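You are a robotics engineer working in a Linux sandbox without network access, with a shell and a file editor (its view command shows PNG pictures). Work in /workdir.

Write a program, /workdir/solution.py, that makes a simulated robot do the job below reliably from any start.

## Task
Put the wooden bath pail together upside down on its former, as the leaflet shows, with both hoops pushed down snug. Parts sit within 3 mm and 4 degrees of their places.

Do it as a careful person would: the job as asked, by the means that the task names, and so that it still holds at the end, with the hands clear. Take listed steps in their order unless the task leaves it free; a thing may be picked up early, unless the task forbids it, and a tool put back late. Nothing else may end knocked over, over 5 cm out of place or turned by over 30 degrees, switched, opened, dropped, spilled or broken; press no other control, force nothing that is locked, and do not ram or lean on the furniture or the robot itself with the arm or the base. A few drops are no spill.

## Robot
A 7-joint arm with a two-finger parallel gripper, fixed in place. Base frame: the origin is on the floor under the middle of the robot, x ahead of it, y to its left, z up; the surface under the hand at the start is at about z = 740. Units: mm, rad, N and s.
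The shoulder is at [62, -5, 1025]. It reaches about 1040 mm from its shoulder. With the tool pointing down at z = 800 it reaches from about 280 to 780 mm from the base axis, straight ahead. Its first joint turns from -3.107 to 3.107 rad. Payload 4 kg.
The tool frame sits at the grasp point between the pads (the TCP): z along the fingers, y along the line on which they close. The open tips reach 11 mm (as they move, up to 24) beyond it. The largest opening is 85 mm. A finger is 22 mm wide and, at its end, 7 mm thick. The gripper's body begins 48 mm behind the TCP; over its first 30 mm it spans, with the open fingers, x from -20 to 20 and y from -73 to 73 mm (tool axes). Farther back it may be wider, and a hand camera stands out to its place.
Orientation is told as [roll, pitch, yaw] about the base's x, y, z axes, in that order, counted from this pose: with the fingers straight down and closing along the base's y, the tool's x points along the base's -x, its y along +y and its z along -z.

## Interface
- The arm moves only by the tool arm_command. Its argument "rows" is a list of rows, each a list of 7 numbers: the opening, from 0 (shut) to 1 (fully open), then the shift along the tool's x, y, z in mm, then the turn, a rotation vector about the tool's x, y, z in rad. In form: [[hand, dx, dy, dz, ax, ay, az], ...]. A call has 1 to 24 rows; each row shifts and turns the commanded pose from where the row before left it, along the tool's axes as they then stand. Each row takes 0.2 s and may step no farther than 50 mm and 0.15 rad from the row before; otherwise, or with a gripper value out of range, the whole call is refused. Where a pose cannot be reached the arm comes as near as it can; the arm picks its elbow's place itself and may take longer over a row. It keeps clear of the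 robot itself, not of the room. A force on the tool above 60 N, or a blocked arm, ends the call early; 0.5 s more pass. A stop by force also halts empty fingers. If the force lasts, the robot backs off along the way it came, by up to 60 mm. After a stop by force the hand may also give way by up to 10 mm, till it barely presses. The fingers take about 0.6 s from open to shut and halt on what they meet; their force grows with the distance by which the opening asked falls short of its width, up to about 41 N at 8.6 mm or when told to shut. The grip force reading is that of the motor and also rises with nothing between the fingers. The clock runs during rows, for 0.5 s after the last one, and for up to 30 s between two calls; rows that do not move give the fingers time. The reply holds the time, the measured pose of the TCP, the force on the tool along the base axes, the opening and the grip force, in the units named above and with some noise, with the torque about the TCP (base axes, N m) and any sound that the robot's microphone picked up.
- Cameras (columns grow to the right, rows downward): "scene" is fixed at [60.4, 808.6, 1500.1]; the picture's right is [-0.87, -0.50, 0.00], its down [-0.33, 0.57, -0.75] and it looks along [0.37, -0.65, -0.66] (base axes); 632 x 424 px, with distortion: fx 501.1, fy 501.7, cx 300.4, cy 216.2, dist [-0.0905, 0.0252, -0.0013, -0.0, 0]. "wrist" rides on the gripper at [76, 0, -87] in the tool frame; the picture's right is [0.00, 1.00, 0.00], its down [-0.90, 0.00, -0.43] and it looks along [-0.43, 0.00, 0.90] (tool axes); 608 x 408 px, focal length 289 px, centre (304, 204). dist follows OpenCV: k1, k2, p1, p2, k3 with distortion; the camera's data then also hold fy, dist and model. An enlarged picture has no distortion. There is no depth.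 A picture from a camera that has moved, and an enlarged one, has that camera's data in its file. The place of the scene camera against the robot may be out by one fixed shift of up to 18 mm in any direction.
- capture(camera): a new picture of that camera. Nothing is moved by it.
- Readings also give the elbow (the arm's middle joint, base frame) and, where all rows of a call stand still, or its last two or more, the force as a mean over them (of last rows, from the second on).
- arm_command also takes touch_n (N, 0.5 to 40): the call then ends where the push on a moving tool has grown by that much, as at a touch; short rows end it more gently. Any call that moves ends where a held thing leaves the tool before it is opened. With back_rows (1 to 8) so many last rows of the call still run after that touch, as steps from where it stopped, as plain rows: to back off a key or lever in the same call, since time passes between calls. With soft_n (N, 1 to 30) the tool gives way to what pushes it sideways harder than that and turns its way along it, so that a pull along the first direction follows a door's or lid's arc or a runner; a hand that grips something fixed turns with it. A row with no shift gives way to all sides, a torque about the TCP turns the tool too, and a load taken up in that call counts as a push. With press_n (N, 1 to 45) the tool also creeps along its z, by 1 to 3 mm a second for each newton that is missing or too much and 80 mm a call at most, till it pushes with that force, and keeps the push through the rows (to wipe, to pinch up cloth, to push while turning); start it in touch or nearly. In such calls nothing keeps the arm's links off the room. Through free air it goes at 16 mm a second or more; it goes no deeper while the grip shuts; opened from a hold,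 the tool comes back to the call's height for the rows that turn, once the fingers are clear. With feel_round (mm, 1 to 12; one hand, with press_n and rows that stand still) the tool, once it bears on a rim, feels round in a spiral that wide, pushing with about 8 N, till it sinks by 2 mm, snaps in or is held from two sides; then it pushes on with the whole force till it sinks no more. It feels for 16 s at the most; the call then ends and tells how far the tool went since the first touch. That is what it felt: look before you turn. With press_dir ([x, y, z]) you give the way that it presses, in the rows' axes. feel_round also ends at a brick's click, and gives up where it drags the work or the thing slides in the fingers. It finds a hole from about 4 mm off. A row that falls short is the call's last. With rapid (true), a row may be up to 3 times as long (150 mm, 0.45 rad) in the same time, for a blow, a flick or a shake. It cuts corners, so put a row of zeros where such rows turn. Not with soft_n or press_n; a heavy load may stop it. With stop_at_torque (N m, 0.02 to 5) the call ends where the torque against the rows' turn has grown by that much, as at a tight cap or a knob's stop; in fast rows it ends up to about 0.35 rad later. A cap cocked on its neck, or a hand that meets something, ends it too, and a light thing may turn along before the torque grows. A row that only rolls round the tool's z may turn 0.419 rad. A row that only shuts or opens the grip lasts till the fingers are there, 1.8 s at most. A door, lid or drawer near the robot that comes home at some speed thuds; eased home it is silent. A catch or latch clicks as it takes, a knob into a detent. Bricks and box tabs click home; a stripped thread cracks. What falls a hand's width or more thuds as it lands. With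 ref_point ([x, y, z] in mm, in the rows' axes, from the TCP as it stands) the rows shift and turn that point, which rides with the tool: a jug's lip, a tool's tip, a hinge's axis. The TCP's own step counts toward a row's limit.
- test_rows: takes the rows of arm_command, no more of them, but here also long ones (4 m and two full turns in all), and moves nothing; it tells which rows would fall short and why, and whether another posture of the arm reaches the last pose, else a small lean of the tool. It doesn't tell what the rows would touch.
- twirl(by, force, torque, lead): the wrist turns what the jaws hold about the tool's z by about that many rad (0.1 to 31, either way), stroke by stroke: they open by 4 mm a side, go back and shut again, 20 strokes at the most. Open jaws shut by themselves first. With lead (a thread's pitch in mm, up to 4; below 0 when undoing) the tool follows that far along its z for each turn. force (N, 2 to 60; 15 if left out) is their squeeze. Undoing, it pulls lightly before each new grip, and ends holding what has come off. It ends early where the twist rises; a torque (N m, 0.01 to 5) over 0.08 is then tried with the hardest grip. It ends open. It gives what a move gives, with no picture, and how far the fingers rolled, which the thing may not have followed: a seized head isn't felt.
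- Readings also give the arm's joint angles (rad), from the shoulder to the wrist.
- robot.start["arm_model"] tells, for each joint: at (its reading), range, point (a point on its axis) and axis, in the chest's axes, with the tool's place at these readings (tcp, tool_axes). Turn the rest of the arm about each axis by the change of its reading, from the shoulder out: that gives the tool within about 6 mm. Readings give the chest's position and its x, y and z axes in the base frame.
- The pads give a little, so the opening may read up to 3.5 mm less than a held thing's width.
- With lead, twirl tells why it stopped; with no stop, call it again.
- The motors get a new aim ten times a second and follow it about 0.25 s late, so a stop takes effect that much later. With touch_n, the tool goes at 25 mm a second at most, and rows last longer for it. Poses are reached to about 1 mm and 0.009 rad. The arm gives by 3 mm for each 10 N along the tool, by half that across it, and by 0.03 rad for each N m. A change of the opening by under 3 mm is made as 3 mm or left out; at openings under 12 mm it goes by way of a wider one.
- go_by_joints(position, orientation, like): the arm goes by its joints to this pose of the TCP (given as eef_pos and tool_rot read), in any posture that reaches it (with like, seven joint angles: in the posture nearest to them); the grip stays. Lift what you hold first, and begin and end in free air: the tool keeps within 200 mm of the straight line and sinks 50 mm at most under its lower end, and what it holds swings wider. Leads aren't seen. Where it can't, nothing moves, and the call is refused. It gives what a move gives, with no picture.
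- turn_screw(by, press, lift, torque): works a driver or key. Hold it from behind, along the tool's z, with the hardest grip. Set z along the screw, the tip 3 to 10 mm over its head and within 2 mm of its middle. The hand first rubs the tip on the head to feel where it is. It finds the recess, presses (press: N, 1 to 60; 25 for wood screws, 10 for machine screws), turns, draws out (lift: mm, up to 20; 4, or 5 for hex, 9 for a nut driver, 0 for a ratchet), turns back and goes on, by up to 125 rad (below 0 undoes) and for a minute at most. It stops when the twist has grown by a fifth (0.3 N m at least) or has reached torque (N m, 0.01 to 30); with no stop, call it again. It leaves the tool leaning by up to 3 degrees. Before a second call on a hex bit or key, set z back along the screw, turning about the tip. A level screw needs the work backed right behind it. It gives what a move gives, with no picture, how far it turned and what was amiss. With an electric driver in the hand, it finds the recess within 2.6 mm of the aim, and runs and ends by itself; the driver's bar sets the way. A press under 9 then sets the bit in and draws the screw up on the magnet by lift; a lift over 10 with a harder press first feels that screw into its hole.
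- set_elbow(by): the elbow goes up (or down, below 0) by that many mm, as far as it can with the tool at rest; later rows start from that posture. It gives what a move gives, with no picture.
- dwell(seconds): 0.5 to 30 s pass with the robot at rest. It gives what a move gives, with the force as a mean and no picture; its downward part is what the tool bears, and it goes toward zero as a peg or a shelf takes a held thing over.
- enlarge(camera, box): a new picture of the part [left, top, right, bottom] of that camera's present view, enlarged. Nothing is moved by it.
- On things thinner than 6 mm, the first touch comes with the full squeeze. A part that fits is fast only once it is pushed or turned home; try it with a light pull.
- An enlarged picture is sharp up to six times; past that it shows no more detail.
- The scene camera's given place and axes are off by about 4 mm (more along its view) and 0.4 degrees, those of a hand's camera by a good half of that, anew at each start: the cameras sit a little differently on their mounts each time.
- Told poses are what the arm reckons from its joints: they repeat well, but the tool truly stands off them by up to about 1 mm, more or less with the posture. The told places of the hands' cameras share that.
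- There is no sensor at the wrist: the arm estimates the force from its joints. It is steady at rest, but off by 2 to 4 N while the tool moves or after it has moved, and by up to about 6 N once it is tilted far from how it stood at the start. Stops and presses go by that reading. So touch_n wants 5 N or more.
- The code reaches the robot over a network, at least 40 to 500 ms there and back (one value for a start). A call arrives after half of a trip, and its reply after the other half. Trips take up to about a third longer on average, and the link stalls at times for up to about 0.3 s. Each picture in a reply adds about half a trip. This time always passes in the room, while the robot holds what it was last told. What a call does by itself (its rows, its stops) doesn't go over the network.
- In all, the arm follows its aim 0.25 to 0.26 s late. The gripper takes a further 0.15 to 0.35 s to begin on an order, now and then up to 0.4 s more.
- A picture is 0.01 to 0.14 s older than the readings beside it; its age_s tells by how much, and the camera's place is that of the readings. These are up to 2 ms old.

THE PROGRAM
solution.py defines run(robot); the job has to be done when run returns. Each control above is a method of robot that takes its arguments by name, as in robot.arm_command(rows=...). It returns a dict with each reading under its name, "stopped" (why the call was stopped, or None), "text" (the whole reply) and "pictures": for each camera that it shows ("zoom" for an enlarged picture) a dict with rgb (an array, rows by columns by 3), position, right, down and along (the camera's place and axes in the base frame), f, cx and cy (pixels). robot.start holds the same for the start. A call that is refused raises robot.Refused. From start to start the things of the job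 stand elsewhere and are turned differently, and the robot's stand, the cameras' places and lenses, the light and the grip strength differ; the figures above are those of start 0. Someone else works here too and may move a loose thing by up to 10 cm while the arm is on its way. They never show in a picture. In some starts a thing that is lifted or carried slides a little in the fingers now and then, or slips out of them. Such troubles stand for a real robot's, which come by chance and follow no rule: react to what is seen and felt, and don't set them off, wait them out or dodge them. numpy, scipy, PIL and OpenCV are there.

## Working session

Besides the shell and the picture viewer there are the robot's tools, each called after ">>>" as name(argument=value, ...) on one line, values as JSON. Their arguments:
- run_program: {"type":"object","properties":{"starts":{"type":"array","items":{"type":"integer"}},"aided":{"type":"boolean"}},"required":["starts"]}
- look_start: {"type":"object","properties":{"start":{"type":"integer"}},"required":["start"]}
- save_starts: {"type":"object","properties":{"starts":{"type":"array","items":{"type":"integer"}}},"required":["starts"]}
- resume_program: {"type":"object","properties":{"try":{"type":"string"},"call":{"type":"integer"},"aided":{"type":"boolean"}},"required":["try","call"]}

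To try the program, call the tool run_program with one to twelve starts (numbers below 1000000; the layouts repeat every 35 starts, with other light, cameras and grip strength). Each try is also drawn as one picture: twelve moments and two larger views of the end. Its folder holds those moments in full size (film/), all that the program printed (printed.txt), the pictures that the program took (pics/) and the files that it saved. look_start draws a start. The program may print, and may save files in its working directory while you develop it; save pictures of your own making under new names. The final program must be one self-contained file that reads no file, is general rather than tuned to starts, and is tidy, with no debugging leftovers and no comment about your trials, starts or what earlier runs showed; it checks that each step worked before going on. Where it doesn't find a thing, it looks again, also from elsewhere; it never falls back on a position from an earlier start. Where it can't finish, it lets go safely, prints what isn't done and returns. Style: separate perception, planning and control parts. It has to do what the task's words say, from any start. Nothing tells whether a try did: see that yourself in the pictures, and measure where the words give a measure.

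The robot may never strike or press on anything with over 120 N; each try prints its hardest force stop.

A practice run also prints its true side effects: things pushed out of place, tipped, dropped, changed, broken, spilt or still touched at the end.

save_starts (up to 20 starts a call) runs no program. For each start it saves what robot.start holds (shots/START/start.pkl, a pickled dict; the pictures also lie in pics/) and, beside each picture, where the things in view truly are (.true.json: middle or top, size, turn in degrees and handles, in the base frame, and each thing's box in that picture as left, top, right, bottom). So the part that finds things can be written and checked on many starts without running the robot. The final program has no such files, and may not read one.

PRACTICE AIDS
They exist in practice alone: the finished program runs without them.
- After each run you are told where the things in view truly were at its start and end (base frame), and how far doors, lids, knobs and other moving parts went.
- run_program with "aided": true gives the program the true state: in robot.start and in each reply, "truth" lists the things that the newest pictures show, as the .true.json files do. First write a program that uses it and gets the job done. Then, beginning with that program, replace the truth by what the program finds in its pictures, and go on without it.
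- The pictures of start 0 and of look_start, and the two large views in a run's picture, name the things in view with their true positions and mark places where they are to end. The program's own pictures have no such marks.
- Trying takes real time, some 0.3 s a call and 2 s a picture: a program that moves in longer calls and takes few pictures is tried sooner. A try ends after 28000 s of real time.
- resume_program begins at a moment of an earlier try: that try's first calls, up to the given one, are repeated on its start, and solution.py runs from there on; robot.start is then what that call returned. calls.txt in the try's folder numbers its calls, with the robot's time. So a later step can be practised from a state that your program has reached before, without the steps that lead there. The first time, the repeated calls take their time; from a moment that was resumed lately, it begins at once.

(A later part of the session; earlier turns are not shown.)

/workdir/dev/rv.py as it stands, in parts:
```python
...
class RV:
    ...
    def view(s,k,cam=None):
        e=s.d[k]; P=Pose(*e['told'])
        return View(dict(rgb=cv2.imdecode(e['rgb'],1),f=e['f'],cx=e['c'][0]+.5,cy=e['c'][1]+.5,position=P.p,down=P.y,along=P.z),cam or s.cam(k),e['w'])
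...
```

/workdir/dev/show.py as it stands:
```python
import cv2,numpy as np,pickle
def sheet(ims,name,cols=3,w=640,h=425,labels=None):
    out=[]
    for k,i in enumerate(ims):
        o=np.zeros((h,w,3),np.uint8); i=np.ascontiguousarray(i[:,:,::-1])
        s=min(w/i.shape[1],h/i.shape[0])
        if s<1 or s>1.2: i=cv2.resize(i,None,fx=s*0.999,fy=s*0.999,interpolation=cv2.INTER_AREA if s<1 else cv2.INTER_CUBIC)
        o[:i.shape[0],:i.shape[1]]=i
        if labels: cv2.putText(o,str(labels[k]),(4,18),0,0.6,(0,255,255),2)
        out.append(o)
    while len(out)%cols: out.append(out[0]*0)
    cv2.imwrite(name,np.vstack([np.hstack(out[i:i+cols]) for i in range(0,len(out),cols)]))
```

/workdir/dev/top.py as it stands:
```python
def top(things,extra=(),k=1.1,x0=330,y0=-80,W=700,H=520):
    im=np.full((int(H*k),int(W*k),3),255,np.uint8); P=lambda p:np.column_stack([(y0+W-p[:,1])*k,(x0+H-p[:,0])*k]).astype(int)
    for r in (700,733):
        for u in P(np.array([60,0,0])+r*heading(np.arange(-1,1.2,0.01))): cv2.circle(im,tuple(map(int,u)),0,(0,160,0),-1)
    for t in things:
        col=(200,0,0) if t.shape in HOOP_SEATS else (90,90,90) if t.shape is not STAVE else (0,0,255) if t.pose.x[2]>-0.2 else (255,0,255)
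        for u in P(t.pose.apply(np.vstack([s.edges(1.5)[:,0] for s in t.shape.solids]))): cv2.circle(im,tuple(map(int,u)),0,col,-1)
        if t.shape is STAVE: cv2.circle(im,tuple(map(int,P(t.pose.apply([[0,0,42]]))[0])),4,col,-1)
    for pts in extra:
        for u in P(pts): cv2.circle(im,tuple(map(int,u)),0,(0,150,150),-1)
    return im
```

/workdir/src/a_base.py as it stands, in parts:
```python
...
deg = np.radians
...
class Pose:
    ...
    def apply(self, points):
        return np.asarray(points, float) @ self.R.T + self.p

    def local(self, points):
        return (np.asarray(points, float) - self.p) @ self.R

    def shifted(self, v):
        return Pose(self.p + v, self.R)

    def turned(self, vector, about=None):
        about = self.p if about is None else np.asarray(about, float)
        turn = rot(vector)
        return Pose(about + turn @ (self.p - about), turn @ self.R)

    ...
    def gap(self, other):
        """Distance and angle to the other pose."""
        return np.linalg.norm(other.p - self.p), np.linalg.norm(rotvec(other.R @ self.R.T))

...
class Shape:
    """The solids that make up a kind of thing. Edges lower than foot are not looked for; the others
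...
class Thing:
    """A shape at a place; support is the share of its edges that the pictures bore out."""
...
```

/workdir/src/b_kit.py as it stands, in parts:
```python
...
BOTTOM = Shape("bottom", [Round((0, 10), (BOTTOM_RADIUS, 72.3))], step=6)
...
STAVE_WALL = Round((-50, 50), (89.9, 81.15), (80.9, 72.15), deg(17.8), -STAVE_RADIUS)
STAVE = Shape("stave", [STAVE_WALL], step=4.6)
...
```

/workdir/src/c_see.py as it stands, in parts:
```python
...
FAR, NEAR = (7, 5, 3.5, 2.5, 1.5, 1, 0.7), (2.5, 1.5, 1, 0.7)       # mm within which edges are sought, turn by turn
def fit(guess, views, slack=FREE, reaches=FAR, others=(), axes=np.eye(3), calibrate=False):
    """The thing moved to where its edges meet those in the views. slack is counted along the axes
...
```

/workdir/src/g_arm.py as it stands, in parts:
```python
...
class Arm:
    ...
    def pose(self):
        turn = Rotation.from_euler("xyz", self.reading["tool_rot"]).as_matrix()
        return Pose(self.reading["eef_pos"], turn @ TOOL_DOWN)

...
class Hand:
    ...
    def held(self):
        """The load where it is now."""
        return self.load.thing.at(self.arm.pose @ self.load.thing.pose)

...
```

```bash
cd /workdir && cat dev/st.py dev/sm.py dev/rv.py build.sh; ls runs | tail -30; grep -h inhand runs/021_*/trace.txt | awk '{print}' | head -120
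```

```text
import sys,glob,re,numpy as np
np.set_printoptions(suppress=True,precision=2,linewidth=160)
def vec(s): return np.array([float(x) for x in re.findall(r'-?\d+\.?\d*',s)])
for d in sorted(glob.glob(f'/workdir/runs/{sys.argv[1]}_*'),key=lambda d:int(d.split('start')[1])):
    L=open(d+'/trace.txt').read().splitlines()
    F=[(np.linalg.norm(vec(re.search(r'd\[(.*?)\]',l)[1])),float(re.search(r's([\d.]+)$',l)[1])) for l in L if '  former d' in l]
    print(d.split('start')[1],'former',' '.join(f'{a:.1f}/{b*100:.0f}' for a,b in F[:18]))
    H=[(l.split()[2][:2],float(re.search(r' s([\d.]+)',l)[1]),np.linalg.norm(vec(re.search(r'\|e\[(.*?)\]',l)[1]))) for l in L if 'inhand' in l and '|e' in l]
    print('   inhand',' '.join(f'{n if n!="st" else ""}{e:.1f}/{s*100:.0f}' for n,s,e in H[:20]))
import sys,glob,re
for d in sorted(glob.glob(f'/workdir/runs/{sys.argv[1]}_*'),key=lambda d:int(d.split('start')[1])):
    try: L=open(d+'/trace.txt').read().splitlines()
    except Exception: print(d,'no trace'); continue
    c=lambda k:sum(k in l for l in L)
    print('##',d.split('/')[-1],'t',L[-1].split()[0],'takes',c('  take '),'edge',sum('  take ' in l and float(re.search(r' w([\d.]+)',l)[1])>30 for l in L),'drag',c('== drag'),'reviews',c('== review'),'centre',c('== centre'),'joints',c('go_by'))
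    prev=''; last=''
    for l in L:
        if '  take ' in l: last=re.search(r' w([\d.]+)',l)[1]
        if l.split()[1:2]==['==']: call=re.search(r'call \d+ pic \d+',l)[0]; step=l.split()[2]
        if 'SETBACK' in l and l.split('SETBACK')[1]!=prev: prev=l.split('SETBACK')[1]; print('  ',l.split()[0],step,call,'w'+last,prev[:70])
        if 'Error' in l: print('  ',l[:150])
exec(open('/workdir/dev/ds.py').read()); exec(open('/workdir/dev/top.py').read())
SH={x.name:x for x in (FORMER,RACK,TRAY,THIN_HOOP,BROAD_HOOP,BOTTOM,STAVE,PEDESTAL)}
st=pickle.load(open('/workdir/shots/0/start.pkl','rb')); kin=Kinematics(st)
class RV:
    def __init__(s,run):
        s.dir=sorted(glob.glob(f'/workdir/runs/*{run}'))[-1]; s.d=pickle.load(open(s.dir+'/views.pkl','rb'))
    def cam(s,k):
        c=Camera.__new__(Camera); e=s.d[k]['cam']; c.told=Pose(*e[:2]); c.error=Pose(*e[2:]); c.focal=289.4; c.centre=np.array([304,204]); c.size=np.array([608,408]); return c
    def view(s,k,cam=None):
        e=s.d[k]; P=Pose(*e['told'])
        return View(dict(rgb=cv2.imdecode(e['rgb'],1),f=e['f'],cx=e['c'][0]+.5,cy=e['c'][1]+.5,position=P.p,down=P.y,along=P.z),cam or s.cam(k),e['w'])
    def views(s,*ks):
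        c=s.cam(ks[-1]); return [s.view(k,c) for k in ks]
    def world(s,k):
        w=World(); w.things=[Thing(SH[n],Pose(p,R)) for n,p,R in s.d[k]['world']]; return w
    def load(s,k):
        l=s.d[k]['load']; return l and Thing(SH[l[0]],Pose(*l[1:]))
    def show(s,ks,cols=3,w=500,over=True):
        ims=[]
        for k in ks:
            v=s.view(k); T=[t for t in s.world(k).things if t.shape not in (RACK,TRAY,PEDESTAL)]; l=s.load(k)
            ims.append(draw(v,(T+([l.at(v.tool@l.pose)] if l else [])) if over else [],1,s.world(k).all(RACK),crop=False))
        sheet(ims,'/workdir/v/a.png',cols,w,w*2//3,list(ks))
if __name__=='__main__' and len(sys.argv)>2 and sys.argv[0].endswith('rv.py'):
    RV(sys.argv[1]).show(eval(sys.argv[2]),*map(int,sys.argv[3:]))
#!/bin/bash
cd /workdir; cat src/*.py "$@" > solution.py
016_start0
016_start12
017_start0
017_start1
017_start12
017_start14
018_start10
018_start11
018_start13
018_start17
018_start2
018_start20
018_start21
018_start32
018_start33
018_start5
018_start7
018_start9
019_start14
020_start14
021_start0
021_start1
021_start10
021_start2
021_start3
021_start4
021_start5
021_start6
021_start8
021_start9
94   inhand bottom[463.9  35.3 893.1] t0.4 s0.76 |e[ 0.9 -4.7  0.1] t0 y-81 d [ 3.7 -0.  -3.2] [-0.  -0.  -0.5]
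156   inhand stave[470.  -26.  933.9] t1.0 s0.86 r86.9 y-90 |e[-1.  -0.  -1.1] t1 y-90 d [-0.2  0.   1.6] [0.3 0.5 0.1]
193   inhand stave[520.7  -9.8 934.5] t1.3 s0.85 r86.6 y-53 |e[-0.3  0.2 -0.5] t1 y-53 d [-1.2  0.3  0.8] [-0.4 -0.2 -0.9]
225   inhand stave[552.4  36.  935.1] t1.3 s0.83 r86.1 y-16 |e[0.4 1.  0.1] t2 y-17 d [ 1.8 -0.5  0.7] [ 0.7  0.2 -1.8]
260   inhand stave[551.8  91.1 933.4] t0.9 s0.72 r87.2 y20 |e[-0.2  1.1 -0.6] t1 y19 d [-1.8  0.2  1.5] [-0.4  0.1 -1.6]
295   inhand stave[518.4 134.2 933.9] t1.1 s0.89 r88.1 y55 |e[-0.6  0.2 -1.1] t1 y55 d [ 1.8 -0.2  1.9] [ 0.3  0.6 -0.9]
328   inhand stave[472.  147.9 935.1] t0.8 s0.68 r87.4 y90 |e[-1.   0.9 -0.9] t1 y89 d [ 1.1 -0.4  0.5] [ 0.4  0.5 -0.1]
360   inhand stave[420.3 131.6 935. ] t0.2 s0.76 r86.8 y127 |e[-0.7 -0.4 -1. ] t0 y125 d [ 0.8 -0.5  0.3] [ 0.7  0.1 -1.3]
392   inhand stave[388.5  88.8 935.5] t0.3 s0.81 r86.3 y163 |e[-0.5 -0.2 -0.5] t0 y161 d [ 1.2 -0.4 -0.3] [ 0.6  0.1 -1. ]
424   inhand stave[387.8  33.4 935.8] t0.2 s0.85 r86.4 y-161 |e[-0.2  0.4 -1.2] t0 y-162 d [ 0.4 -0.4 -1.1] [ 0.7  0.1 -1. ]
469   inhand stave[413.4 365.5 880. ] t2.4 s0.81 y6 |e[1.4 0.5 0. ] t3 y8 d [ 3.5 -0.4  3.2] [ 1.2 -0.7 -1.6]
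517   inhand stave[421.  -11.7 936.3] t1.1 s0.88 r87.4 y-124 |e[-0.   0.3 -0.7] t1 y-125 d [ 1.  -0.6 -0.8] [ 0.6  0.2 -1.2]
577   inhand thin hoop[470.1  59.9 896. ] t4.5 s0.71 |e[-0.3  0.8 -6. ] t1 y-53 d [-0.4 -0.1  6.2] [-1.6  3.9  0. ]
680   inhand broad hoop[471.8  59.9 900.8] t0.6 s0.77 |e[-0.2 -0.  -0.2] t0 y173 d [ 0.2 -0.1  1.5] [-0.6  0.2  0. ]
100   inhand bottom[502.2 141.6 891.1] t0.2 s0.74 |e[ 1.2 -0.4  0.1] t0 y-98 d [ 0.  -0.3 -0. ] [-0.4  0.  -0.3]
194   inhand stave[508.6  75.8 938.7] t0.6 s0.85 r87.9 y-90 |e[-1.4 -1.2 -1.3] t1 y-90 d [ 1.4 -0.4 -2.4] [-0.1  0.4  0.2]
233   inhand stave[558.2  90.  936.5] t1.1 s0.80 r88.3 y-54 |e[-0.8 -1.  -0.5] t1 y-54 d [ 1.1 -0.3 -0.9] [-0.5 -0.  -0.2]
269   inhand stave[591.  136.6 937.6] t0.9 s0.86 r86.8 y-19 |e[-0.  -0.4 -1.4] t1 y-18 d [ 0.8 -0.1 -1.7] [-0.3  0.7  0.5]
306   inhand stave[593.2 190.6 935.6] t1.3 s0.76 r88.1 y19 |e[ 0.2 -0.4 -1.4] t1 y19 d [ 0.5 -0.  -0.4] [-0.6  0.2 -0.4]
341   inhand stave[559.4 234.2 937.9] t1.0 s0.90 r87.4 y53 |e[-0.6  0.2 -1.1] t1 y54 d [ 0.9 -0.  -2.2] [-0.1  0.6  0.6]
373   inhand stave[506.6 251.8 935.6] t0.8 s0.58 r87.7 y90 |e[ 0.6 -0.2 -1.4] t1 y91 d [-0.1 -0.1 -0. ] [-0.2  0.  -0. ]
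391   inhand stave[507.5 251.2 937.6] t0.9 s0.64 r87.2 y90 |e[ 1.5  0.2 -0.4] t1 y91 d [ 0.7  0.5 -1.9] [-0.2 -0.2 -0. ]
441   inhand stave[552.2 428.7 823.2] t93.1 s0.83 y125 hollow |e[ 1.2 -2.3  1.2] t95 y120 d [ 1.  -0.1 -0.5] [-0.   1.9 -0.1]
484   inhand stave[396.7 482.4 885.9] t1.8 s0.87 y-1 |e[ 2.7 -0.6  1.9] t3 y0 d [-0.5 -0.3  1.7] [-0.4  0.2 -0.1]
533   inhand stave[457.3 233.  935.7] t0.8 s0.80 r87.3 y127 |e[ 0.3 -0.  -0.3] t1 y127 d [-2.2  0.2 -0.7] [ 0.2 -0.6 -1.2]
563   inhand stave[426.9 191.2 937.5] t1.0 s0.83 r86.7 y162 |e[-1.1  0.2 -0.5] t1 y162 d [ 1.1 -0.5 -2.8] [-0.4 -0.1 -0.4]
593   inhand stave[425.7 137.  937.1] t0.6 s0.85 r86.7 y-162 |e[-1.3  0.  -0.9] t1 y-162 d [ 0.9 -0.6 -2.4] [ 0.1 -0.1 -0. ]
625   inhand stave[459.   92.6 936.7] t0.9 s0.81 r85.6 y-125 |e[-1.  -0.4 -1.3] t1 y-126 d [-0.1 -0.4 -1.5] [ 0.1 -0.3 -1. ]
745   inhand thin hoop[508.4 163.  900.6] t2.0 s0.77 |e[ 0.6  1.1 -0.4] t2 y-40 d [1.5 0.1 2.4] [ 0.7 -1.6  0. ]
763   inhand thin hoop[507.1 160.9 899.7] t0.3 s0.68 |e[ 1.1 -0.1  1.7] t2 y-80 d [0.4 0.3 0.2] [ 0.1 -0.1 -0. ]
781   inhand thin hoop[506.9 160.8 897.6] t0.9 s0.65 |e[0.9 0.7 0.6] t3 y-70 d [0.2 0.2 2.4] [0.8 0.7 0. ]
924   inhand broad hoop[509.9 162.8 888.9] t15.5 s0.38 |e[  3.5  -0.9 -12.5] t0 y7 d [ 1.  -0.3 14.5] [ -0.5 -15.1  -0. ]
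84   inhand bottom[598.6 -71.3 893.1] t0.4 s0.83 |e[-0.3 -3.3  0.1] t0 y-69 d [ 0.6 -0.  -0.8] [-0.1  0.   0.4]
154   inhand stave[ 603.6 -136.9  934.7] t0.3 s0.83 r88.6 y-91 |e[-0.4  0.1 -1.3] t1 y-91 d [-1.8 -0.1  0.4] [-0.2  0.1  0.9]
184   inhand stave[ 657.7 -120.1  934.7] t1.0 s0.85 r87.9 y-54 |e[ 0.7  0.9 -1.3] t1 y-54 d [0.1 0.  0. ] [-0.2  0.1  0. ]
214   inhand stave[689.8 -75.3 934.4] t0.1 s0.87 r87.4 y-19 |e[-0.2 -0.3 -0.6] t0 y-18 d [-0.1  0.3  1.1] [-0.6 -0.2  0.5]
242   inhand stave[689.6 -19.7 935.4] t0.6 s0.77 r88.2 y19 |e[-0.4  0.3 -0.6] t1 y18 d [-1.5 -0.3 -0. ] [ 0.1 -0.1 -1.1]
272   inhand stave[657.9  23.3 934.2] t0.5 s0.87 r88.3 y54 |e[ 0.9 -0.7 -1.8] t0 y54 d [0.2 0.4 0.6] [-0.8  0.4  0.1]
298   inhand stave[605.2  39.6 935.9] t0.5 s0.84 r87.8 y91 |e[ 0.2  0.6 -0.1] t1 y90 d [-0.9 -0.1 -1. ] [ 0.1 -0.2 -0.5]
324   inhand stave[553.4  22.8 935.4] t0.5 s0.82 r88.5 y127 |e[-0.6 -0.2 -0.6] t0 y126 d [-1.1 -0.2 -0.4] [ 0.  -0.3 -0.9]
351   inhand stave[522.7 -21.7 934.6] t0.5 s0.87 r87.3 y163 |e[-0.3 -0.7 -0.4] t0 y162 d [-0.8 -0.5  0.1] [ 0.4 -0.1 -1.1]
396   inhand stave[679.3 340.7 829.3] t85.3 s0.85 y-34 up |e[ 0.3 -0.3 -0.7] t85 y-37 d [ 1.1 -0.3  1.2] [-0.1 -0.3  0.3]
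435   inhand stave[523.5 369.6 885.8] t2.1 s0.85 y177 |e[ 0.5  0.6 -1.2] t2 y177 d [-0.3 -0.3  1.3] [-0.1 -0.1  0.2]
483   inhand stave[521.3 -75.5 936.4] t1.0 s0.89 r88.4 y-162 |e[ 0.3 -0.5 -0.6] t1 y-163 d [ 0.2 -0.   0.1] [-0.3  0.   0.1]
560   inhand stave[649.7 341.4 821.5] t94.8 s0.86 y92 hollow |e[-0.3  0.4 -0.5] t95 y85 d [-0.1 -0.   0.2] [-0.   0.2  0. ]
595   inhand stave[554.4 389.8 887. ] t2.6 s0.86 y4 |e[-0.6  0.8  1. ] t3 y5 d [0.4 0.2 0.1] [ 4.8  0.4 -3.8]
636   inhand stave[ 554.5 -120.2  934.1] t0.9 s0.89 r87.8 y-126 |e[ 0.5 -0.2 -1.9] t1 y-127 d [ 0.  -0.2  1.1] [-0.1  0.7 -0.1]
689   inhand thin hoop[604.1 -46.9 901.3] t0.7 s0.75 |e[0.  0.2 0.3] t1 y132 d [-1.3  0.2  2.6] [-0.2  0.7  0. ]
782   inhand broad hoop[606.3 -49.2 901.1] t1.5 s0.69 |e[ 0.4  0.1 -0.9] t0 y154 d [ 0.2 -0.2  1.4] [-1.   0.5 -0.2]
81   inhand bottom[460.8  -8.4 891.5] t0.8 s0.75 |e[-1.1 -7.5 -0.5] t1 y-67 d [ 2.   0.1 -2.8] [0.5 0.  0.9]
98   inhand bottom[437.1  30.  892.4] t5.6 s0.45 |e[ 66.6 -17.8  -0.6] t1 y84 d [15.2  0.3 -5.3] [ 4.4 15.3  3. ]
83   inhand bottom[543.9  91.9 893. ] t0.1 s0.72 |e[-1.1 -4.1 -0. ] t0 y-69 d [-0. -0.  0.] [ 0. -0. -0.]
136   inhand stave[551.7  25.3 933.7] t1.0 s0.82 r87.6 y-90 |e[-0.3  0.3 -0.3] t1 y-90 d [ 0.3 -0.1  1.4] [ 0.2  0.4 -0.4]
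169   inhand stave[605.   44.1 935. ] t0.9 s0.83 r87.6 y-53 |e[ 1.   1.1 -1. ] t1 y-53 d [-1.5 -0.1  1.1] [-0.1 -0.3 -0.9]
199   inhand stave[636.3  84.2 935.4] t0.2 s0.81 r88.6 y-20 |e[-0.7  0.2 -0.6] t0 y-19 d [-0.7  0.6  0.8] [-0.5 -0.   1.3]
226   inhand stave[636.6 140.  934.2] t0.6 s0.66 r88.7 y18 |e[-0.4  2.  -1.8] t0 y17 d [-0.5 -0.4  1.6] [ 0.6  0.4 -0.6]
257   inhand stave[605.3 184.9 935.3] t0.4 s0.85 r88.9 y53 |e[ 0.3 -0.1 -0.7] t0 y54 d [-0.8  0.7 -0.3] [-0.5  0.3  0.7]
283   inhand stave[553.4 202.1 934. ] t0.6 s0.63 r88.9 y91 |e[-0.6  0.1 -1. ] t1 y90 d [-0.5 -0.9  1. ] [ 1.3  0.4 -1. ]
309   inhand stave[500.  185.1 935.2] t0.3 s0.76 r88.5 y127 |e[-1.   0.1 -0.8] t0 y127 d [-1.1 -0.4 -0.4] [ 0.9  0.3 -0.9]
336   inhand stave[468.4 140.1 934.3] t0.6 s0.78 r88.0 y163 |e[ 0.4 -0.9 -1.7] t1 y162 d [-1.7 -0.8  0.4] [ 1.3  0.2 -1.4]
377   inhand stave[442.5 409.6 885.8] t3.7 s0.74 y-0 |e[-2.5  0.6 -2.2] t4 y-1 d [ 0.9  0.1 -0.1] [ 0.8  1.5 -1.2]
420   inhand stave[468.5  86.9 937.3] t1.1 s0.86 r87.6 y-163 |e[-0.5 -0.1 -0.7] t1 y-163 d [-0.9  0.2 -0. ] [-0.3 -0.4 -0.2]
482   inhand stave[503.4 429.1 881.3] t2.1 s0.84 y0 |e[-0.6  0.1 -1.7] t2 y0 d [-0.4  0.2 -0.2] [-0.   0.3 -0.3]
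526   inhand stave[499.6  42.9 936.3] t0.6 s0.79 r87.6 y-126 |e[ 0.6 -0.1 -0.7] t1 y-127 d [-0.1  0.2 -0.1] [-0.   0.   0.1]
579   inhand thin hoop[553.  112.5 900.9] t0.4 s0.79 |e[-0.   0.5 -0.1] t1 y-51 d [0.  0.3 1.8] [-0.2 -0.2 -0. ]
667   inhand broad hoop[553.3 113.3 900.6] t0.9 s0.81 |e[-0.6  0.2 -0.4] t1 y47 d [0.1 0.3 2.6] [ 1.   0.6 -0. ]
83   inhand bottom[552.8 -21.  892.9] t0.7 s0.84 |e[-1.2 -3.   0.9] t1 y-91 d [-0.2 -0.   1.4] [ 0.   0.  -0.5]
137   inhand stave[564.5 -93.4 935.9] t0.4 s0.87 r89.2 y-91 |e[-0.5 -0.4 -1.1] t1 y-91 d [-1.8 -0.3  1. ] [-0.1 -0.2  0.9]
171   inhand stave[618.  -75.6 935.2] t0.7 s0.91 r88.4 y-54 |e[ 1.  -0.6 -1.8] t1 y-55 d [ 0.  -0.2  1.7] [-0.1  0.1  0.3]
202   inhand stave[650.2 -31.1 935.4] t0.9 s0.84 r88.2 y-18 |e[ 0.2 -0.1 -0.6] t1 y-18 d [ 0.3 -0.1  0.1] [ 0. -0. -0.]
231   inhand stave[650.1  24.  935.1] t1.2 s0.78 r88.5 y19 |e[ 0.1  0.  -0.9] t1 y18 d [-0.6 -0.1  0.4] [-0.4 -0.3 -0.7]
301   inhand stave[617.8  67.3 935.5] t0.8 s0.71 r87.9 y55 |e[-0.2  0.3 -0.5] t1 y55 d [ 0.1 -0.   0.1] [-0.1  0.1 -0. ]
329   inhand stave[565.   83.8 935.3] t0.6 s0.86 r87.9 y91 |e[-0.  -0.2 -0.7] t1 y91 d [-0.4 -0.4  0.5] [ 0.2 -0.2 -0.9]
356   inhand stave[514.5  67.2 935.1] t0.6 s0.87 r88.1 y127 |e[-0.5  0.2 -0.9] t1 y127 d [ 0.1 -0.5  0.8] [ 0.1  0.1 -1. ]
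394   inhand stave[414.  415.1 883.4] t1.2 s0.86 y180 |e[ 1.   0.1 -1.6] t1 y180 d [-2.1 -0.2  2. ] [ 0.4 -1.   1.2]
396   inhand stave[473.4 393.5 887. ] t1.9 s0.89 y180 |e[ 1.4  0.5 -1. ] t2 y180 d [0.2 0.2 0.1] [-0.  -0.   0.1]
436   inhand stave[482.2  23.3 931.7] t0.5 s0.76 r88.2 y163 |e[ 0.2  0.3 -1.3] t1 y162 d [-0.4 -0.2  4. ] [-0.2  0.  -0.5]
474   inhand stave[415.3 436.5 886.5] t11.1 s0.82 y-178 |e[ 1.3  0.5 -1.5] t11 y-177 d [ 2.3 -0.9  1.3] [  1.3 -12.8  -2. ]
480   inhand stave[599.9 279.4 823. ] t84.8 s0.88 y70 up |e[ 0.9  0.4 -1. ] t84 y71 d [ 0.5  0.4 -0.6] [ 0.9  0.1 -0.2]
517   inhand stave[414.4 414.  883.3] t1.8 s0.90 y-180 |e[ 0.4  0.  -0.7] t2 y180 d [-1.2 -0.3  1.6] [ 0.  -0.   0.2]
555   inhand stave[482.1 -31.7 935.6] t0.5 s0.81 r88.7 y-162 |e[ 0.1  0.3 -1.4] t0 y-162 d [-1.1  0.3 -0.3] [-0.8  0.4  0.3]
88   inhand bottom[611.4 -13.2 891.5] t0.5 s0.78 |e[-2.5 -3.2 -0.5] t0 y-90 d [-0.  0.  0.] [ 0.  -0.   0.2]
165   inhand stave[623.  -81.1 934.6] t1.5 s0.84 r87.2 y-90 |e[-1.  -1.1 -0.4] t2 y-90 d [-0.9 -0.3  1. ] [0.8 0.  0.3]
200   inhand stave[674.4 -65.  934.5] t1.8 s0.80 r87.4 y-55 |e[ 0.4 -1.   0.5] t2 y-54 d [-0.2  0.3  0.7] [-0.9 -0.   1.1]
231   inhand stave[706.7 -20.5 935.9] t1.1 s0.77 r87.6 y-18 |e[ 0.7 -0.5 -0.1] t1 y-18 d [ 0.2 -0.1  0.1] [ 0.2  0.1 -0. ]
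260   inhand stave[706.2  34.9 934.4] t0.9 s0.67 r87.7 y18 |e[ 0.2 -0.1 -1.6] t1 y18 d [-1.2  0.1  2.4] [-0.3  0.3 -0. ]
292   inhand stave[673.6  78.2 935.9] t1.9 s0.86 r87.8 y55 |e[ 0.6  0.2 -0.1] t2 y54 d [ 0.7 -0.4  1.1] [ 1.4 -0.1 -1. ]
320   inhand stave[621.8  93.8 935.6] t1.2 s0.64 r87.4 y90 |e[-0.2 -0.2 -0.4] t1 y90 d [-0.9  0.3  1.6] [-0.5 -0.4  0.2]
347   inhand stave[570.1  77.2 934.3] t1.0 s0.79 r88.5 y126 |e[ 0.1 -0.8 -0.7] t1 y126 d [ 0.2 -0.1  2.9] [-0.2 -0.1  0.1]
375   inhand stave[539.2  33.2 935. ] t0.9 s0.85 r87.8 y162 |e[ 0.2 -0.8 -0. ] t1 y162 d [-0.1 -0.1  2.1] [-0.2 -0.1 -0.4]
403   inhand stave[538.9 -20.4 934.8] t0.4 s0.86 r88.0 y-163 |e[-0.1 -0.4 -0.2] t1 y-163 d [ 1.2 -0.1  2. ] [0.1 0.1 0.4]
447   inhand stave[542.1 311.1 887.1] t2.0 s0.76 y-3 |e[1.1 0.1 0.1] t2 y-3 d [ 0.3 -0.   0.3] [ 0.1  0.1 -0.2]
492   inhand stave[573.8 -64.5 932.4] t0.6 s0.87 r85.9 y-125 |e[-0.2 -0.5 -0.6] t1 y-126 d [-0.6 -0.2  1.8] [ 0.3 -0.1 -0.5]
546   inhand thin hoop[624.6   6.  901.7] t0.5 s0.60 |e[ 0.6 -1.  -0.3] t1 y-173 d [-1.2 -0.2  0.3] [-0.3  0.4 -0. ]
637   inhand broad hoop[625.9   6.2 902.8] t0.6 s0.61 |e[-0.  -0.8 -1.2] t0 y145 d [-0.6 -0.  -1. ] [-0.1 -0.7  0. ]
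94   inhand bottom[535.6  76.7 890.6] t0.3 s0.83 |e[ 0.6 -1.3 -0.4] t0 y-60 d [ 0.  -0.2  0. ] [-0.2 -0.  -0.2]
184   inhand stave[534.2  10.5 936.2] t1.4 s0.80 r87.0 y-90 |e[-0.8  0.5 -0.8] t2 y-90 d [ 0.5 -0.1  0.5] [ 0.8  0.5 -0.4]
219   inhand stave[583.9  28.  938. ] t1.5 s0.86 r86.4 y-52 |e[-1.1 -1.   1. ] t2 y-53 d [ 0.4  0.1 -1.1] [-0.8 -0.2 -1.1]
250   inhand stave[616.8  71.  934.9] t0.7 s0.86 r86.9 y-17 |e[-0.2  0.  -1.1] t1 y-18 d [-0.1 -0.1  1.9] [ 0.1 -0.2 -0.5]
283   inhand stave[616.6 125.4 935.6] t1.0 s0.79 r86.9 y19 |e[-0.4  0.4 -0.4] t1 y18 d [ 0.  -0.1  1.4] [-0.2  0.4 -0.9]
317   inhand stave[584.3 169.6 939.7] t4.1 s0.79 r87.4 y54 |e[-2.7  1.6  7.7] t3 y54 d [ 1.1 -0.1 -2.9] [ 1.  -3.8 -0.5]
321   inhand stave[505.5 416.2 881.1] t1.6 s0.75 y6 |e[0.5 0.2 1.1] t2 y4 d [-2.5 -0.4  6. ] [-0.   0.7 -2. ]
325   inhand stave[586.8 168.2 934.1] t2.3 s0.80 r87.7 y53 |e[-0.2  1.2  0.1] t2 y51 d [-2.5 -0.3  2.5] [-0.3 -2.3  0.6]
355   inhand stave[531.5 185.7 936.1] t1.9 s0.72 r88.1 y91 |e[-0.5  0.7 -0.9] t2 y91 d [-0.8  0.4  0.5] [-1.   0.1 -1. ]
385   inhand stave[481.6 168.9 936.1] t2.5 s0.76 r88.4 y127 |e[-0.4 -0.1 -0.9] t3 y127 d [-0.5  0.9  0.8] [-1.5 -0.1 -0.6]
415   inhand stave[448.8 126.4 935.3] t1.1 s0.83 r90.2 y163 |e[-0.2  0.4 -0.7] t1 y162 d [-0.1 -0.2  1.8] [-0.4 -0.5 -1. ]
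461   inhand stave[442.3 454.6 884. ] t1.7 s0.91 y5 |e[-0.7 -0.4  0. ] t2 y5 d [-2.6 -0.4  2.3] [ 0.8  0.4 -0.4]
464   inhand stave[502.9 438.6 887.5] t2.0 s0.87 y4 |e[-0.1 -0.4  0.5] t3 y4 d [ 0.1 -0.1  0.1] [ 0.  -0.1 -0. ]
510   inhand stave[448.8  73.5 935.6] t0.6 s0.88 r88.9 y-162 |e[-0.2 -0.5 -0.4] t1 y-163 d [ 0.9 -0.4  0. ] [ 0.2  0.1 -0.5]
542   inhand stave[482.7  26.8 936.2] t0.8 s0.79 r88.0 y-126 |e[-1.3 -0.2  0.2] t1 y-126 d [ 0.2 -0.   0.1] [-0.2 -0.  -0. ]
88   inhand bottom[446.9 -59.6 892.1] t0.5 s0.74 |e[-3.1 -1.6  0.1] t0 y-69 d [-1.7 -0.1 -0. ] [-0.4 -0.   0. ]
147   inhand stave[ 459.1 -128.3  934.9] t0.9 s0.80 r87.9 y-90 |e[ 0.1  0.7 -0.1] t1 y-90 d [-0.4 -0.6 -0.2] [0.5 0.2 0.2]
180   inhand stave[ 511.3 -111.8  935.4] t1.2 s0.82 r88.2 y-54 |e[ 0.3  0.2 -0.6] t1 y-54 d [ 0.3  0.3 -0.1] [-0.5  0.2  0.2]
210   inhand stave[543.  -69.  936.2] t1.3 s0.83 r88.1 y-17 |e[-0.  -0.   0.2] t2 y-18 d [-1.  -0.2 -0.8] [ 0.4  0.1 -0.4]
240   inhand stave[542.3 -12.6 934.4] t1.9 s0.80 r87.4 y18 |e[ 0.3  1.4 -0.6] t2 y18 d [-0.7  0.2  0.2] [-1.   0.2  0.5]
272   inhand stave[510.5  30.4 935.6] t1.3 s0.89 r87.0 y54 |e[ 0.5  0.4 -0.4] t2 y54 d [ 0.  -0.5 -0.5] [ 0.6  0.1 -0.1]
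300   inhand stave[459.2  46.7 935.4] t1.9 s0.75 r86.9 y90 |e[-0.8  0.7 -0.6] t2 y90 d [-0.2  0.4 -0.2] [-0.9 -0.   0.3]
328   inhand stave[408.7  29.9 935.3] t1.7 s0.68 r86.6 y126 |e[-0.3 -0.1 -0.7] t2 y126 d [ 0.4  0.3 -0.5] [-1.1  0.   0.3]
376   inhand stave[437.5 314.3 885.5] t2.5 s0.82 y4 |e[0.5 0.3 0.5] t2 y4 d [ 0.2 -0.1  1. ] [ 0.4  0.5 -0.6]
419   inhand stave[373.9 -13.1 935.8] t1.0 s0.82 r89.6 y163 |e[-0.1 -0.1 -1.2] t1 y162 d [-0.2 -0.5  0.8] [-0.2  0.1 -0.9]
```

```bash
cd /workdir && cat > dev/v1.py <<'E'
import os
PA=float(os.environ.get('PA',0.3)); PP=float(os.environ.get('PP',0.008)); LE=int(os.environ.get('LE',20))
STAVE_ENDS = Shape("stave", [STAVE_WALL], least=LE)
def find_in_hand(held, view, others):
    """The held thing as the view shows it; it may have slid or turned between the pads."""
    shape = STAVE_ENDS if held.shape is STAVE else held.shape
    axes, pads = view.tool.R, view.tool.apply(17 * Z)
    firm = fit(Thing(shape, held.pose), [view], (0.4, 0.3, 0.4, 0.006, 0.006, 0.006), NEAR, others, axes)
    widest = 100 if shape is BOTTOM else 32
    fits = [fit(Thing(shape, held.pose.turned(view.tool.y * turn, pads).shifted(view.tool.z * out)),
                [view], (4, 0.6, 4, 0.03, 0.06, 0.02), FAR[2:], others, axes)
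            for turn, out in product(deg(np.arange(-widest, widest + 1, 4)), (0, 4))]
    def merit(seen):
        slide = np.linalg.norm(seen.pose.apply(held.pose.local(pads)) - pads)
        return seen.support - PA * min(seen.pose.gap(held.pose)[1],0.6) - PP * slide - 0.04 * (seen is not firm)
    seen = max([firm, *fits], key=merit)
    return Thing(held.shape, seen.pose, seen.support)
E
cat dev/ds.py dev/top.py | head -60; (PA=0.3 python3 dev/h1.py face 021 dev/v1.py > /tmp/a1 &  PA=0.5 PP=0.015 python3 dev/h1.py face 021 dev/v1.py > /tmp/a2; wait); cat /tmp/a1 /tmp/a2
```

```text
import sys,glob,pickle,time; sys.path.insert(0,'/workdir/dev')
from show import *
exec(''.join(open(f).read() for f in sorted(glob.glob('/workdir/src/*.py'))))
np.set_printoptions(suppress=True,linewidth=170,precision=2)
def raw(start,name='d1.pkl'):
    d=pickle.load(open(sorted(glob.glob(f'/workdir/runs/*_start{start}/{name}'))[-1],'rb'))
    for v in d['views']: v['pic']['rgb']=cv2.imdecode(v['pic']['rgb'],1)
    return d
STARTS=[3,5,9,25,10,18,20,21,26,27,29,33,15,19]
class DS:
    def __init__(s,start,name='d1.pkl'):
        d=raw(start,name); s.truth=d['truth']; v0=d['views'][0]
        s.cam=Camera(dict(v0['pic'],f=289.4,cx=304,cy=204),Pose(v0['p'],v0['R'])); s.cam.told=Pose(*d['told'])
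        s.views=[]
        for v in d['views']:
            w=View(v['pic'],s.cam,v['w']); w.tag=v['tag']; s.views.append(w)
    def V(s,*tags): return [v for v in s.views if v.tag in tags]
    def T(s,n): return [t for t in s.truth if n in t['name']]
    def C(s,n): return np.array(s.T(n)[0]['centre'],float)
def draw(view,things,k=2,others=(),crop=True,pad=30):
    im=cv2.resize(view.colour.astype(np.uint8),None,fx=k,fy=k,interpolation=cv2.INTER_CUBIC); U=[]
    for t in things:
        seen=view.visible_edges(t,[o for o in list(things)+list(others) if o is not t])
        u=(view.project(t.pose.apply(t.shape.edges[seen,0]))+0.5)*k-0.5; U.append(u)
        for p in u: cv2.circle(im,(int(round(p[0]*8)),int(round(p[1]*8))),10,(0,0,255),-1,cv2.LINE_AA,3)
    U=np.vstack(U) if U else []
    if crop and len(U):
        a=np.maximum(U.min(0)-pad,0).astype(int); b=(U.max(0)+pad).astype(int); im=im[a[1]:b[1],a[0]:b[0]]
    return im
def setup(s):
    d=DS(s); F=d.C('former')
    d.f=fit(Thing(FORMER,Pose(np.r_[F[:2],758])),d.V('former'),ON_TOP_ROUND,(9,7,5,4,3,2,1.5,1,0.7,0.7),calibrate=True)
    R=d.T('rack')[0]; d.r=fit(Thing(RACK,Pose(np.r_[R['centre'][:2],746],rot(Z*deg(R['yaw'])))),d.V('over','rack'),ON_TOP)
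    d.h=find_round(THIN_HOOP,d.V('thin'),d.C('thin')[:2],30,[746])
    d.S=[]
    for t in d.T('pail stave'):
        if all(np.linalg.norm(np.subtract(t['centre'],o['centre']))>3 for o in d.S): d.S.append(t)
    return d
def judge(d,found,only=None):
    out=[]; used=set()
    for t in d.S:
        if only and not only(t): continue
        if not found: out.append(f"MISS{t['centre']}"); continue
        k=int(np.argmin([np.linalg.norm(f.pose.p-t['centre']) for f in found])); f=found[k]; e=np.linalg.norm(f.pose.p-t['centre'])
        tilt=np.degrees(angle_between(f.pose.z,Z))
        if e>12: out.append(f"MISS{t['centre']}t{t['tilt']}"); continue
        used.add(k); bad=e>2.5 or abs(tilt-t['tilt'])>2.5 or (t['tilt']<3 and abs(wrap(bearing(f.pose.x)-deg(t['yaw'])))>deg(4))
        out.append(f"{'BAD' if bad else ''}{f.support:.2f}"+(f"(e{e:.1f} t{tilt:.0f}/{t['tilt']})" if bad or t['tilt']>3 else ''))
    return ' '.join(out+[f'EXTRA{f.pose.p.round()}{f.support:.2f}' for k,f in enumerate(found) if k not in used])
def top(things,extra=(),k=1.1,x0=330,y0=-80,W=700,H=520):
    im=np.full((int(H*k),int(W*k),3),255,np.uint8); P=lambda p:np.column_stack([(y0+W-p[:,1])*k,(x0+H-p[:,0])*k]).astype(int)
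    for r in (700,733):
        for u in P(np.array([60,0,0])+r*heading(np.arange(-1,1.2,0.01))): cv2.circle(im,tuple(map(int,u)),0,(0,160,0),-1)
    for t in things:
        col=(200,0,0) if t.shape in HOOP_SEATS else (90,90,90) if t.shape is not STAVE else (0,0,255) if t.pose.x[2]>-0.2 else (255,0,255)
        for u in P(t.pose.apply(np.vstack([s.edges(1.5)[:,0] for s in t.shape.solids]))): cv2.circle(im,tuple(map(int,u)),0,col,-1)
        if t.shape is STAVE: cv2.circle(im,tuple(map(int,P(t.pose.apply([[0,0,42]]))[0])),4,col,-1)
    for pts in extra:
        for u in P(pts): cv2.circle(im,tuple(map(int,u)),0,(0,150,150),-1)
    return im
0 38 prior 1.4 fit 11.8 s0.71 t16.2 [32.6  3.5 49.7  3. ]
1 42 prior 2.2 fit 1.5 s0.73 t1.5 [ 0.1  0.2  0.2 48.1]
1 72 prior 2.2 fit 0.7 s0.75 t1.0 [ 0.1  0.1  0.1 53.2]
10 42 prior 1.1 fit 0.7 s0.69 t0.5 [ 0.   0.   0.2 29.4]
3 38 prior 1.4 fit 23.6 s0.76 t21.9 [ 1.4  1.6 41.5  3.3]
3 50 prior 1.5 fit 1.0 s0.76 t0.3 [ 0.1  0.   0.2 31.2]
5 38 prior 0.9 fit 0.8 s0.69 t1.1 [ 0.2  0.3  0.2 39.4]
5 58 prior 0.6 fit 1.2 s0.87 t0.6 [ 0.1  0.   0.1 48.7]
6 42 prior 1.3 fit 1.3 s0.62 t0.8 [ 0.1 42.8  0.1 41. ]
6 54 prior 2.4 fit 1.1 s0.83 t1.0 [ 0.1  0.1  0.1 53.5]
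8 42 prior 1.2 fit 0.5 s0.74 t0.9 [ 0.1  0.   0.  30.8]
8 57 prior 0.9 fit 1.1 s0.80 t2.4 [ 0.1  0.1  0.  53. ]
9 38 prior 1.3 fit 1.4 s0.65 t1.8 [ 0.1 42.5  0.4 40. ]
9 50 prior 1.6 fit 0.9 s0.74 t1.4 [ 0.   0.1  0.  60.8]
31 mean [ 1.49  2.2   0.79  1.24  3.05  3.11 17.47  0.29] bad [0.03 0.1  0.06 0.48]
0 38 prior 1.4 fit 3.6 s0.59 t2.1 [ 2.5 29.7 20.3 37. ]
0 50 prior 1.9 fit 0.9 s0.81 t0.1 [ 0.   0.1  0.2 47.7]
0 70 prior 2.4 fit 0.9 s0.90 t1.2 [ 0.1  0.1  0.1 47.9]
1 42 prior 2.2 fit 1.5 s0.73 t1.5 [ 0.1  0.2  0.2 48.1]
1 72 prior 2.2 fit 0.7 s0.75 t1.0 [ 0.1  0.1  0.1 53.2]
1 84 prior 2.5 fit 1.6 s0.84 t1.0 [ 0.   0.1  0.1 54.8]
10 30 prior 1.3 fit 1.3 s0.79 t0.3 [ 0.   0.   0.  29.8]
10 42 prior 1.1 fit 0.7 s0.69 t0.5 [ 0.2  0.   0.2 29.2]
10 54 prior 1.0 fit 1.0 s0.81 t0.5 [ 0.1  0.1  0.1 29.5]
3 38 prior 1.4 fit 2.1 s0.62 t0.4 [ 0.1 43.1  0.  41.4]
3 50 prior 1.5 fit 1.0 s0.76 t0.3 [ 0.1  0.   0.2 31.2]
5 26 prior 1.9 fit 1.2 s0.87 t0.4 [ 0.1  0.1  0.1 53. ]
5 38 prior 0.9 fit 0.8 s0.69 t1.1 [ 0.2  0.3  0.2 39.4]
5 58 prior 0.6 fit 1.1 s0.87 t0.5 [ 0.   0.1  0.  48.7]
6 30 prior 1.8 fit 1.6 s0.85 t1.5 [ 0.1  0.   0.1 53.6]
6 42 prior 1.3 fit 1.3 s0.62 t0.8 [ 0.1 42.8 25.2 41. ]
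6 54 prior 2.4 fit 1.0 s0.83 t1.0 [ 0.1  0.   0.  53.5]
6 74 prior 1.2 fit 0.8 s0.85 t0.5 [ 0.   0.   0.  47.8]
8 42 prior 1.2 fit 0.5 s0.74 t0.9 [ 0.1  0.   0.  30.8]
8 57 prior 0.9 fit 1.1 s0.80 t2.4 [ 0.1  0.2  0.1 53. ]
8 78 prior 1.1 fit 1.3 s0.82 t0.9 [ 0.7  0.7  0.7 48.4]
9 26 prior 0.6 fit 0.6 s0.77 t0.6 [ 0.5  0.4  0.5 55.6]
9 38 prior 1.3 fit 1.4 s0.65 t1.8 [ 0.1 42.5  0.4 40. ]
9 50 prior 1.6 fit 0.9 s0.74 t1.4 [ 0.   0.1  0.  60.8]
9 86 prior 1.4 fit 1.7 s0.83 t1.2 [ 0.2  0.1  0.1 67.4]
31 mean [ 1.49  1.22  0.78  0.23  5.24  1.64 37.01  0.28] bad [0.   0.13 0.06 0.84]
```

```bash
cd /workdir && python3 dev/rv.py 021_start3 "[30,34,38,42,46,50]" 3 520
```

```text
(no output)
```

View /workdir/v/a.png

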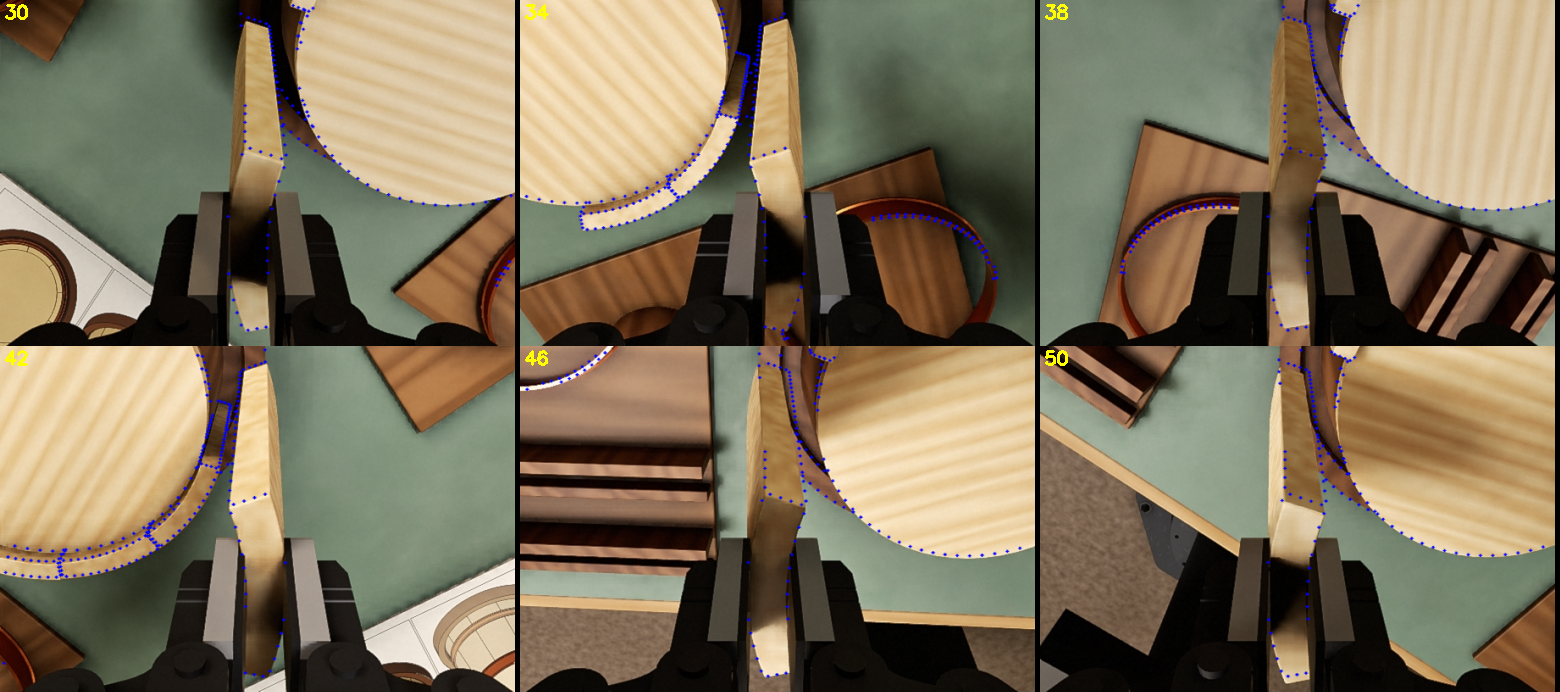

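```bash
cd /workdir && sed -i 's/min(seen.pose.gap(held.pose)\[1\],0.6)/min(seen.pose.gap(held.pose)[1],0.25)/' dev/v1.py && export PA=0.5 PP=0.012 && (python3 dev/h1.py face 021 dev/v1.py | tail -12 > /tmp/a1 &  (python3 dev/h1.py edge 021 dev/v1.py; python3 dev/h1.py hoop 021 dev/v1.py; python3 dev/h1.py bottom 021 dev/v1.py) > /tmp/a2; wait); cat /tmp/a1 /tmp/a2
```

```text
0 38 prior 1.4 fit 1.2 s0.59 t0.8 [ 8.7 24.7 22.8 32.5]
1 72 prior 2.2 fit 0.7 s0.75 t1.0 [ 0.1  0.1  0.1 53.2]
10 42 prior 1.1 fit 0.7 s0.69 t0.5 [ 0.2  0.   0.2 29.2]
3 38 prior 1.4 fit 2.1 s0.62 t0.4 [42.2 43.1  0.  41.4]
3 50 prior 1.5 fit 1.0 s0.76 t0.3 [ 0.1  0.   0.2 31.2]
5 38 prior 0.9 fit 0.8 s0.69 t1.1 [ 0.2  0.3  0.2 39.4]
5 58 prior 0.6 fit 1.2 s0.87 t0.6 [ 0.1  0.   0.1 48.7]
6 42 prior 1.3 fit 1.3 s0.62 t0.8 [48.3 42.8 25.2 41. ]
8 42 prior 1.2 fit 0.5 s0.74 t0.9 [ 0.1  0.   0.  30.8]
8 57 prior 0.9 fit 1.1 s0.80 t2.4 [ 0.1  0.2  0.1 53. ]
9 38 prior 1.3 fit 1.4 s0.65 t1.8 [ 0.1 42.5  0.4 40. ]
31 mean [ 1.49  1.16  0.78  3.35  5.07  1.72 14.42  0.29] bad [0.1  0.13 0.06 0.39]
0 65 prior 4.8 fit 1.3 s0.82 t4.4 [0.3 4.1 4.3 1.3]
1 62 prior 2.3 fit 2.7 s0.94 t94.8 [3.5 9.5 1.3 0.2]
1 67 prior 3.3 fit 3.4 s0.89 t1.9 [ 0.  20.4 17.3 18.4]
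10 65 prior 1.5 fit 0.8 s0.83 t85.4 [0.1 0.1 0.1 0. ]
10 70 prior 0.8 fit 0.8 s0.85 t2.4 [0.5 0.6 0.5 0.6]
10 89 prior 0.3 fit 0.5 s0.86 t94.7 [0.4 4.5 0.4 1.1]
10 94 prior 1.6 fit 1.2 s0.59 t2.4 [1.4 0.2 0.1 1. ]
3 61 prior 2.6 fit 0.9 s0.81 t3.1 [ 0.5  3.9 19.9  1.2]
3 77 prior 1.4 fit 1.8 s0.89 t2.1 [0.2 2.9 0.2 0.2]
5 65 prior 1.5 fit 1.8 s0.89 t1.3 [0. 0. 0. 0.]
5 78 prior 2.7 fit 1.9 s0.78 t11.2 [0.1 0.3 0.  0.2]
5 84 prior 1.6 fit 0.6 s0.92 t1.9 [0. 0. 0. 0.]
6 69 prior 1.0 fit 1.5 s0.86 t2.7 [ 0.   0.2 15.1  0.1]
8 68 prior 4.0 fit 0.6 s0.93 t1.9 [0.  0.  0.  4.1]
9 57 prior 1.2 fit 0.8 s0.80 t2.1 [17.9  0.3 21.2  0.8]
9 69 prior 0.6 fit 0.8 s0.79 t1.9 [0.2 0.2 0.1 0.1]
9 81 prior 2.1 fit 1.6 s0.88 t1.9 [ 0.5  2.5 20.4  2.6]
17 mean [1.96 1.35 0.84 1.52 2.93 5.95 1.88 0.31] bad [0.12 0.29 0.35 0.12]
0 81 prior 1.9 fit 1.9 s0.70 t0.3 [1.2 0.5 3.8 2.3]
0 93 prior 1.2 fit 0.1 s0.75 t0.2 [0.  4.  1.1 1. ]
1 106 prior 2.0 fit 1.4 s0.80 t1.5 [0.  3.9 4.6 0.6]
1 137 prior 3.2 fit 3.3 s0.33 t0.6 [1.3 3.7 5.8 7.5]
10 110 prior 3.3 fit 0.5 s0.75 t0.8 [3.  4.4 0.6 0.8]
10 122 prior 0.8 fit 0.6 s0.69 t1.2 [3.  3.6 1.3 2.1]
3 93 prior 2.0 fit 0.5 s0.79 t0.4 [0.  0.1 0.5 0.1]
3 105 prior 2.2 fit 0.4 s0.79 t0.3 [0.7 2.8 2.6 0. ]
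6 85 prior 1.5 fit 1.2 s0.59 t0.2 [0.3 0.1 2.9 1.1]
6 97 prior 2.3 fit 1.3 s0.60 t0.3 [0.1 0.5 0.2 0.1]
9 110 prior 2.9 fit 1.1 s0.77 t0.4 [0.2 3.7 0.  0.7]
9 134 prior 0.2 fit 0.1 s0.74 t0.1 [0.3 0.3 0.3 3. ]
12 mean [1.96 1.04 0.69 0.86 2.31 1.98 1.61 0.23] bad [0.17 0.5  0.25 0.17]
0 16 prior 1.8 fit 3.0 s0.76 t0.9 [  4.7   3.3  12.6 102.4]
1 16 prior 1.7 fit 2.1 s0.77 t0.9 [1.9 3.4 1.4 0.3]
10 16 prior 2.5 fit 2.5 s0.75 t0.1 [2.8 7.6 5.  2.4]
2 16 prior 4.4 fit 4.0 s0.81 t0.2 [11.5 10.6  1.7 10.5]
2 21 prior 82.9 fit 1.1 s0.91 t1.2 [ 1.8 41.7  1.4 63.8]
3 16 prior 4.1 fit 4.0 s0.73 t0.2 [  2.7   6.    0.2 102.6]
5 16 prior 4.8 fit 1.8 s0.85 t0.6 [  2.3   7.8   6.  105.8]
6 16 prior 4.0 fit 4.0 s0.78 t0.4 [  3.6  16.9   5.7 108.1]
8 16 prior 1.2 fit 1.3 s0.83 t0.2 [3.2 2.3 3.2 2.7]
9 16 prior 3.1 fit 3.1 s0.72 t0.2 [5.8 9.1 2.4 4.5]
10 mean [11.05  2.69  0.79  4.02 10.88  3.96 50.3   0.58] bad [0.5 0.9 0.5 0.7]
```

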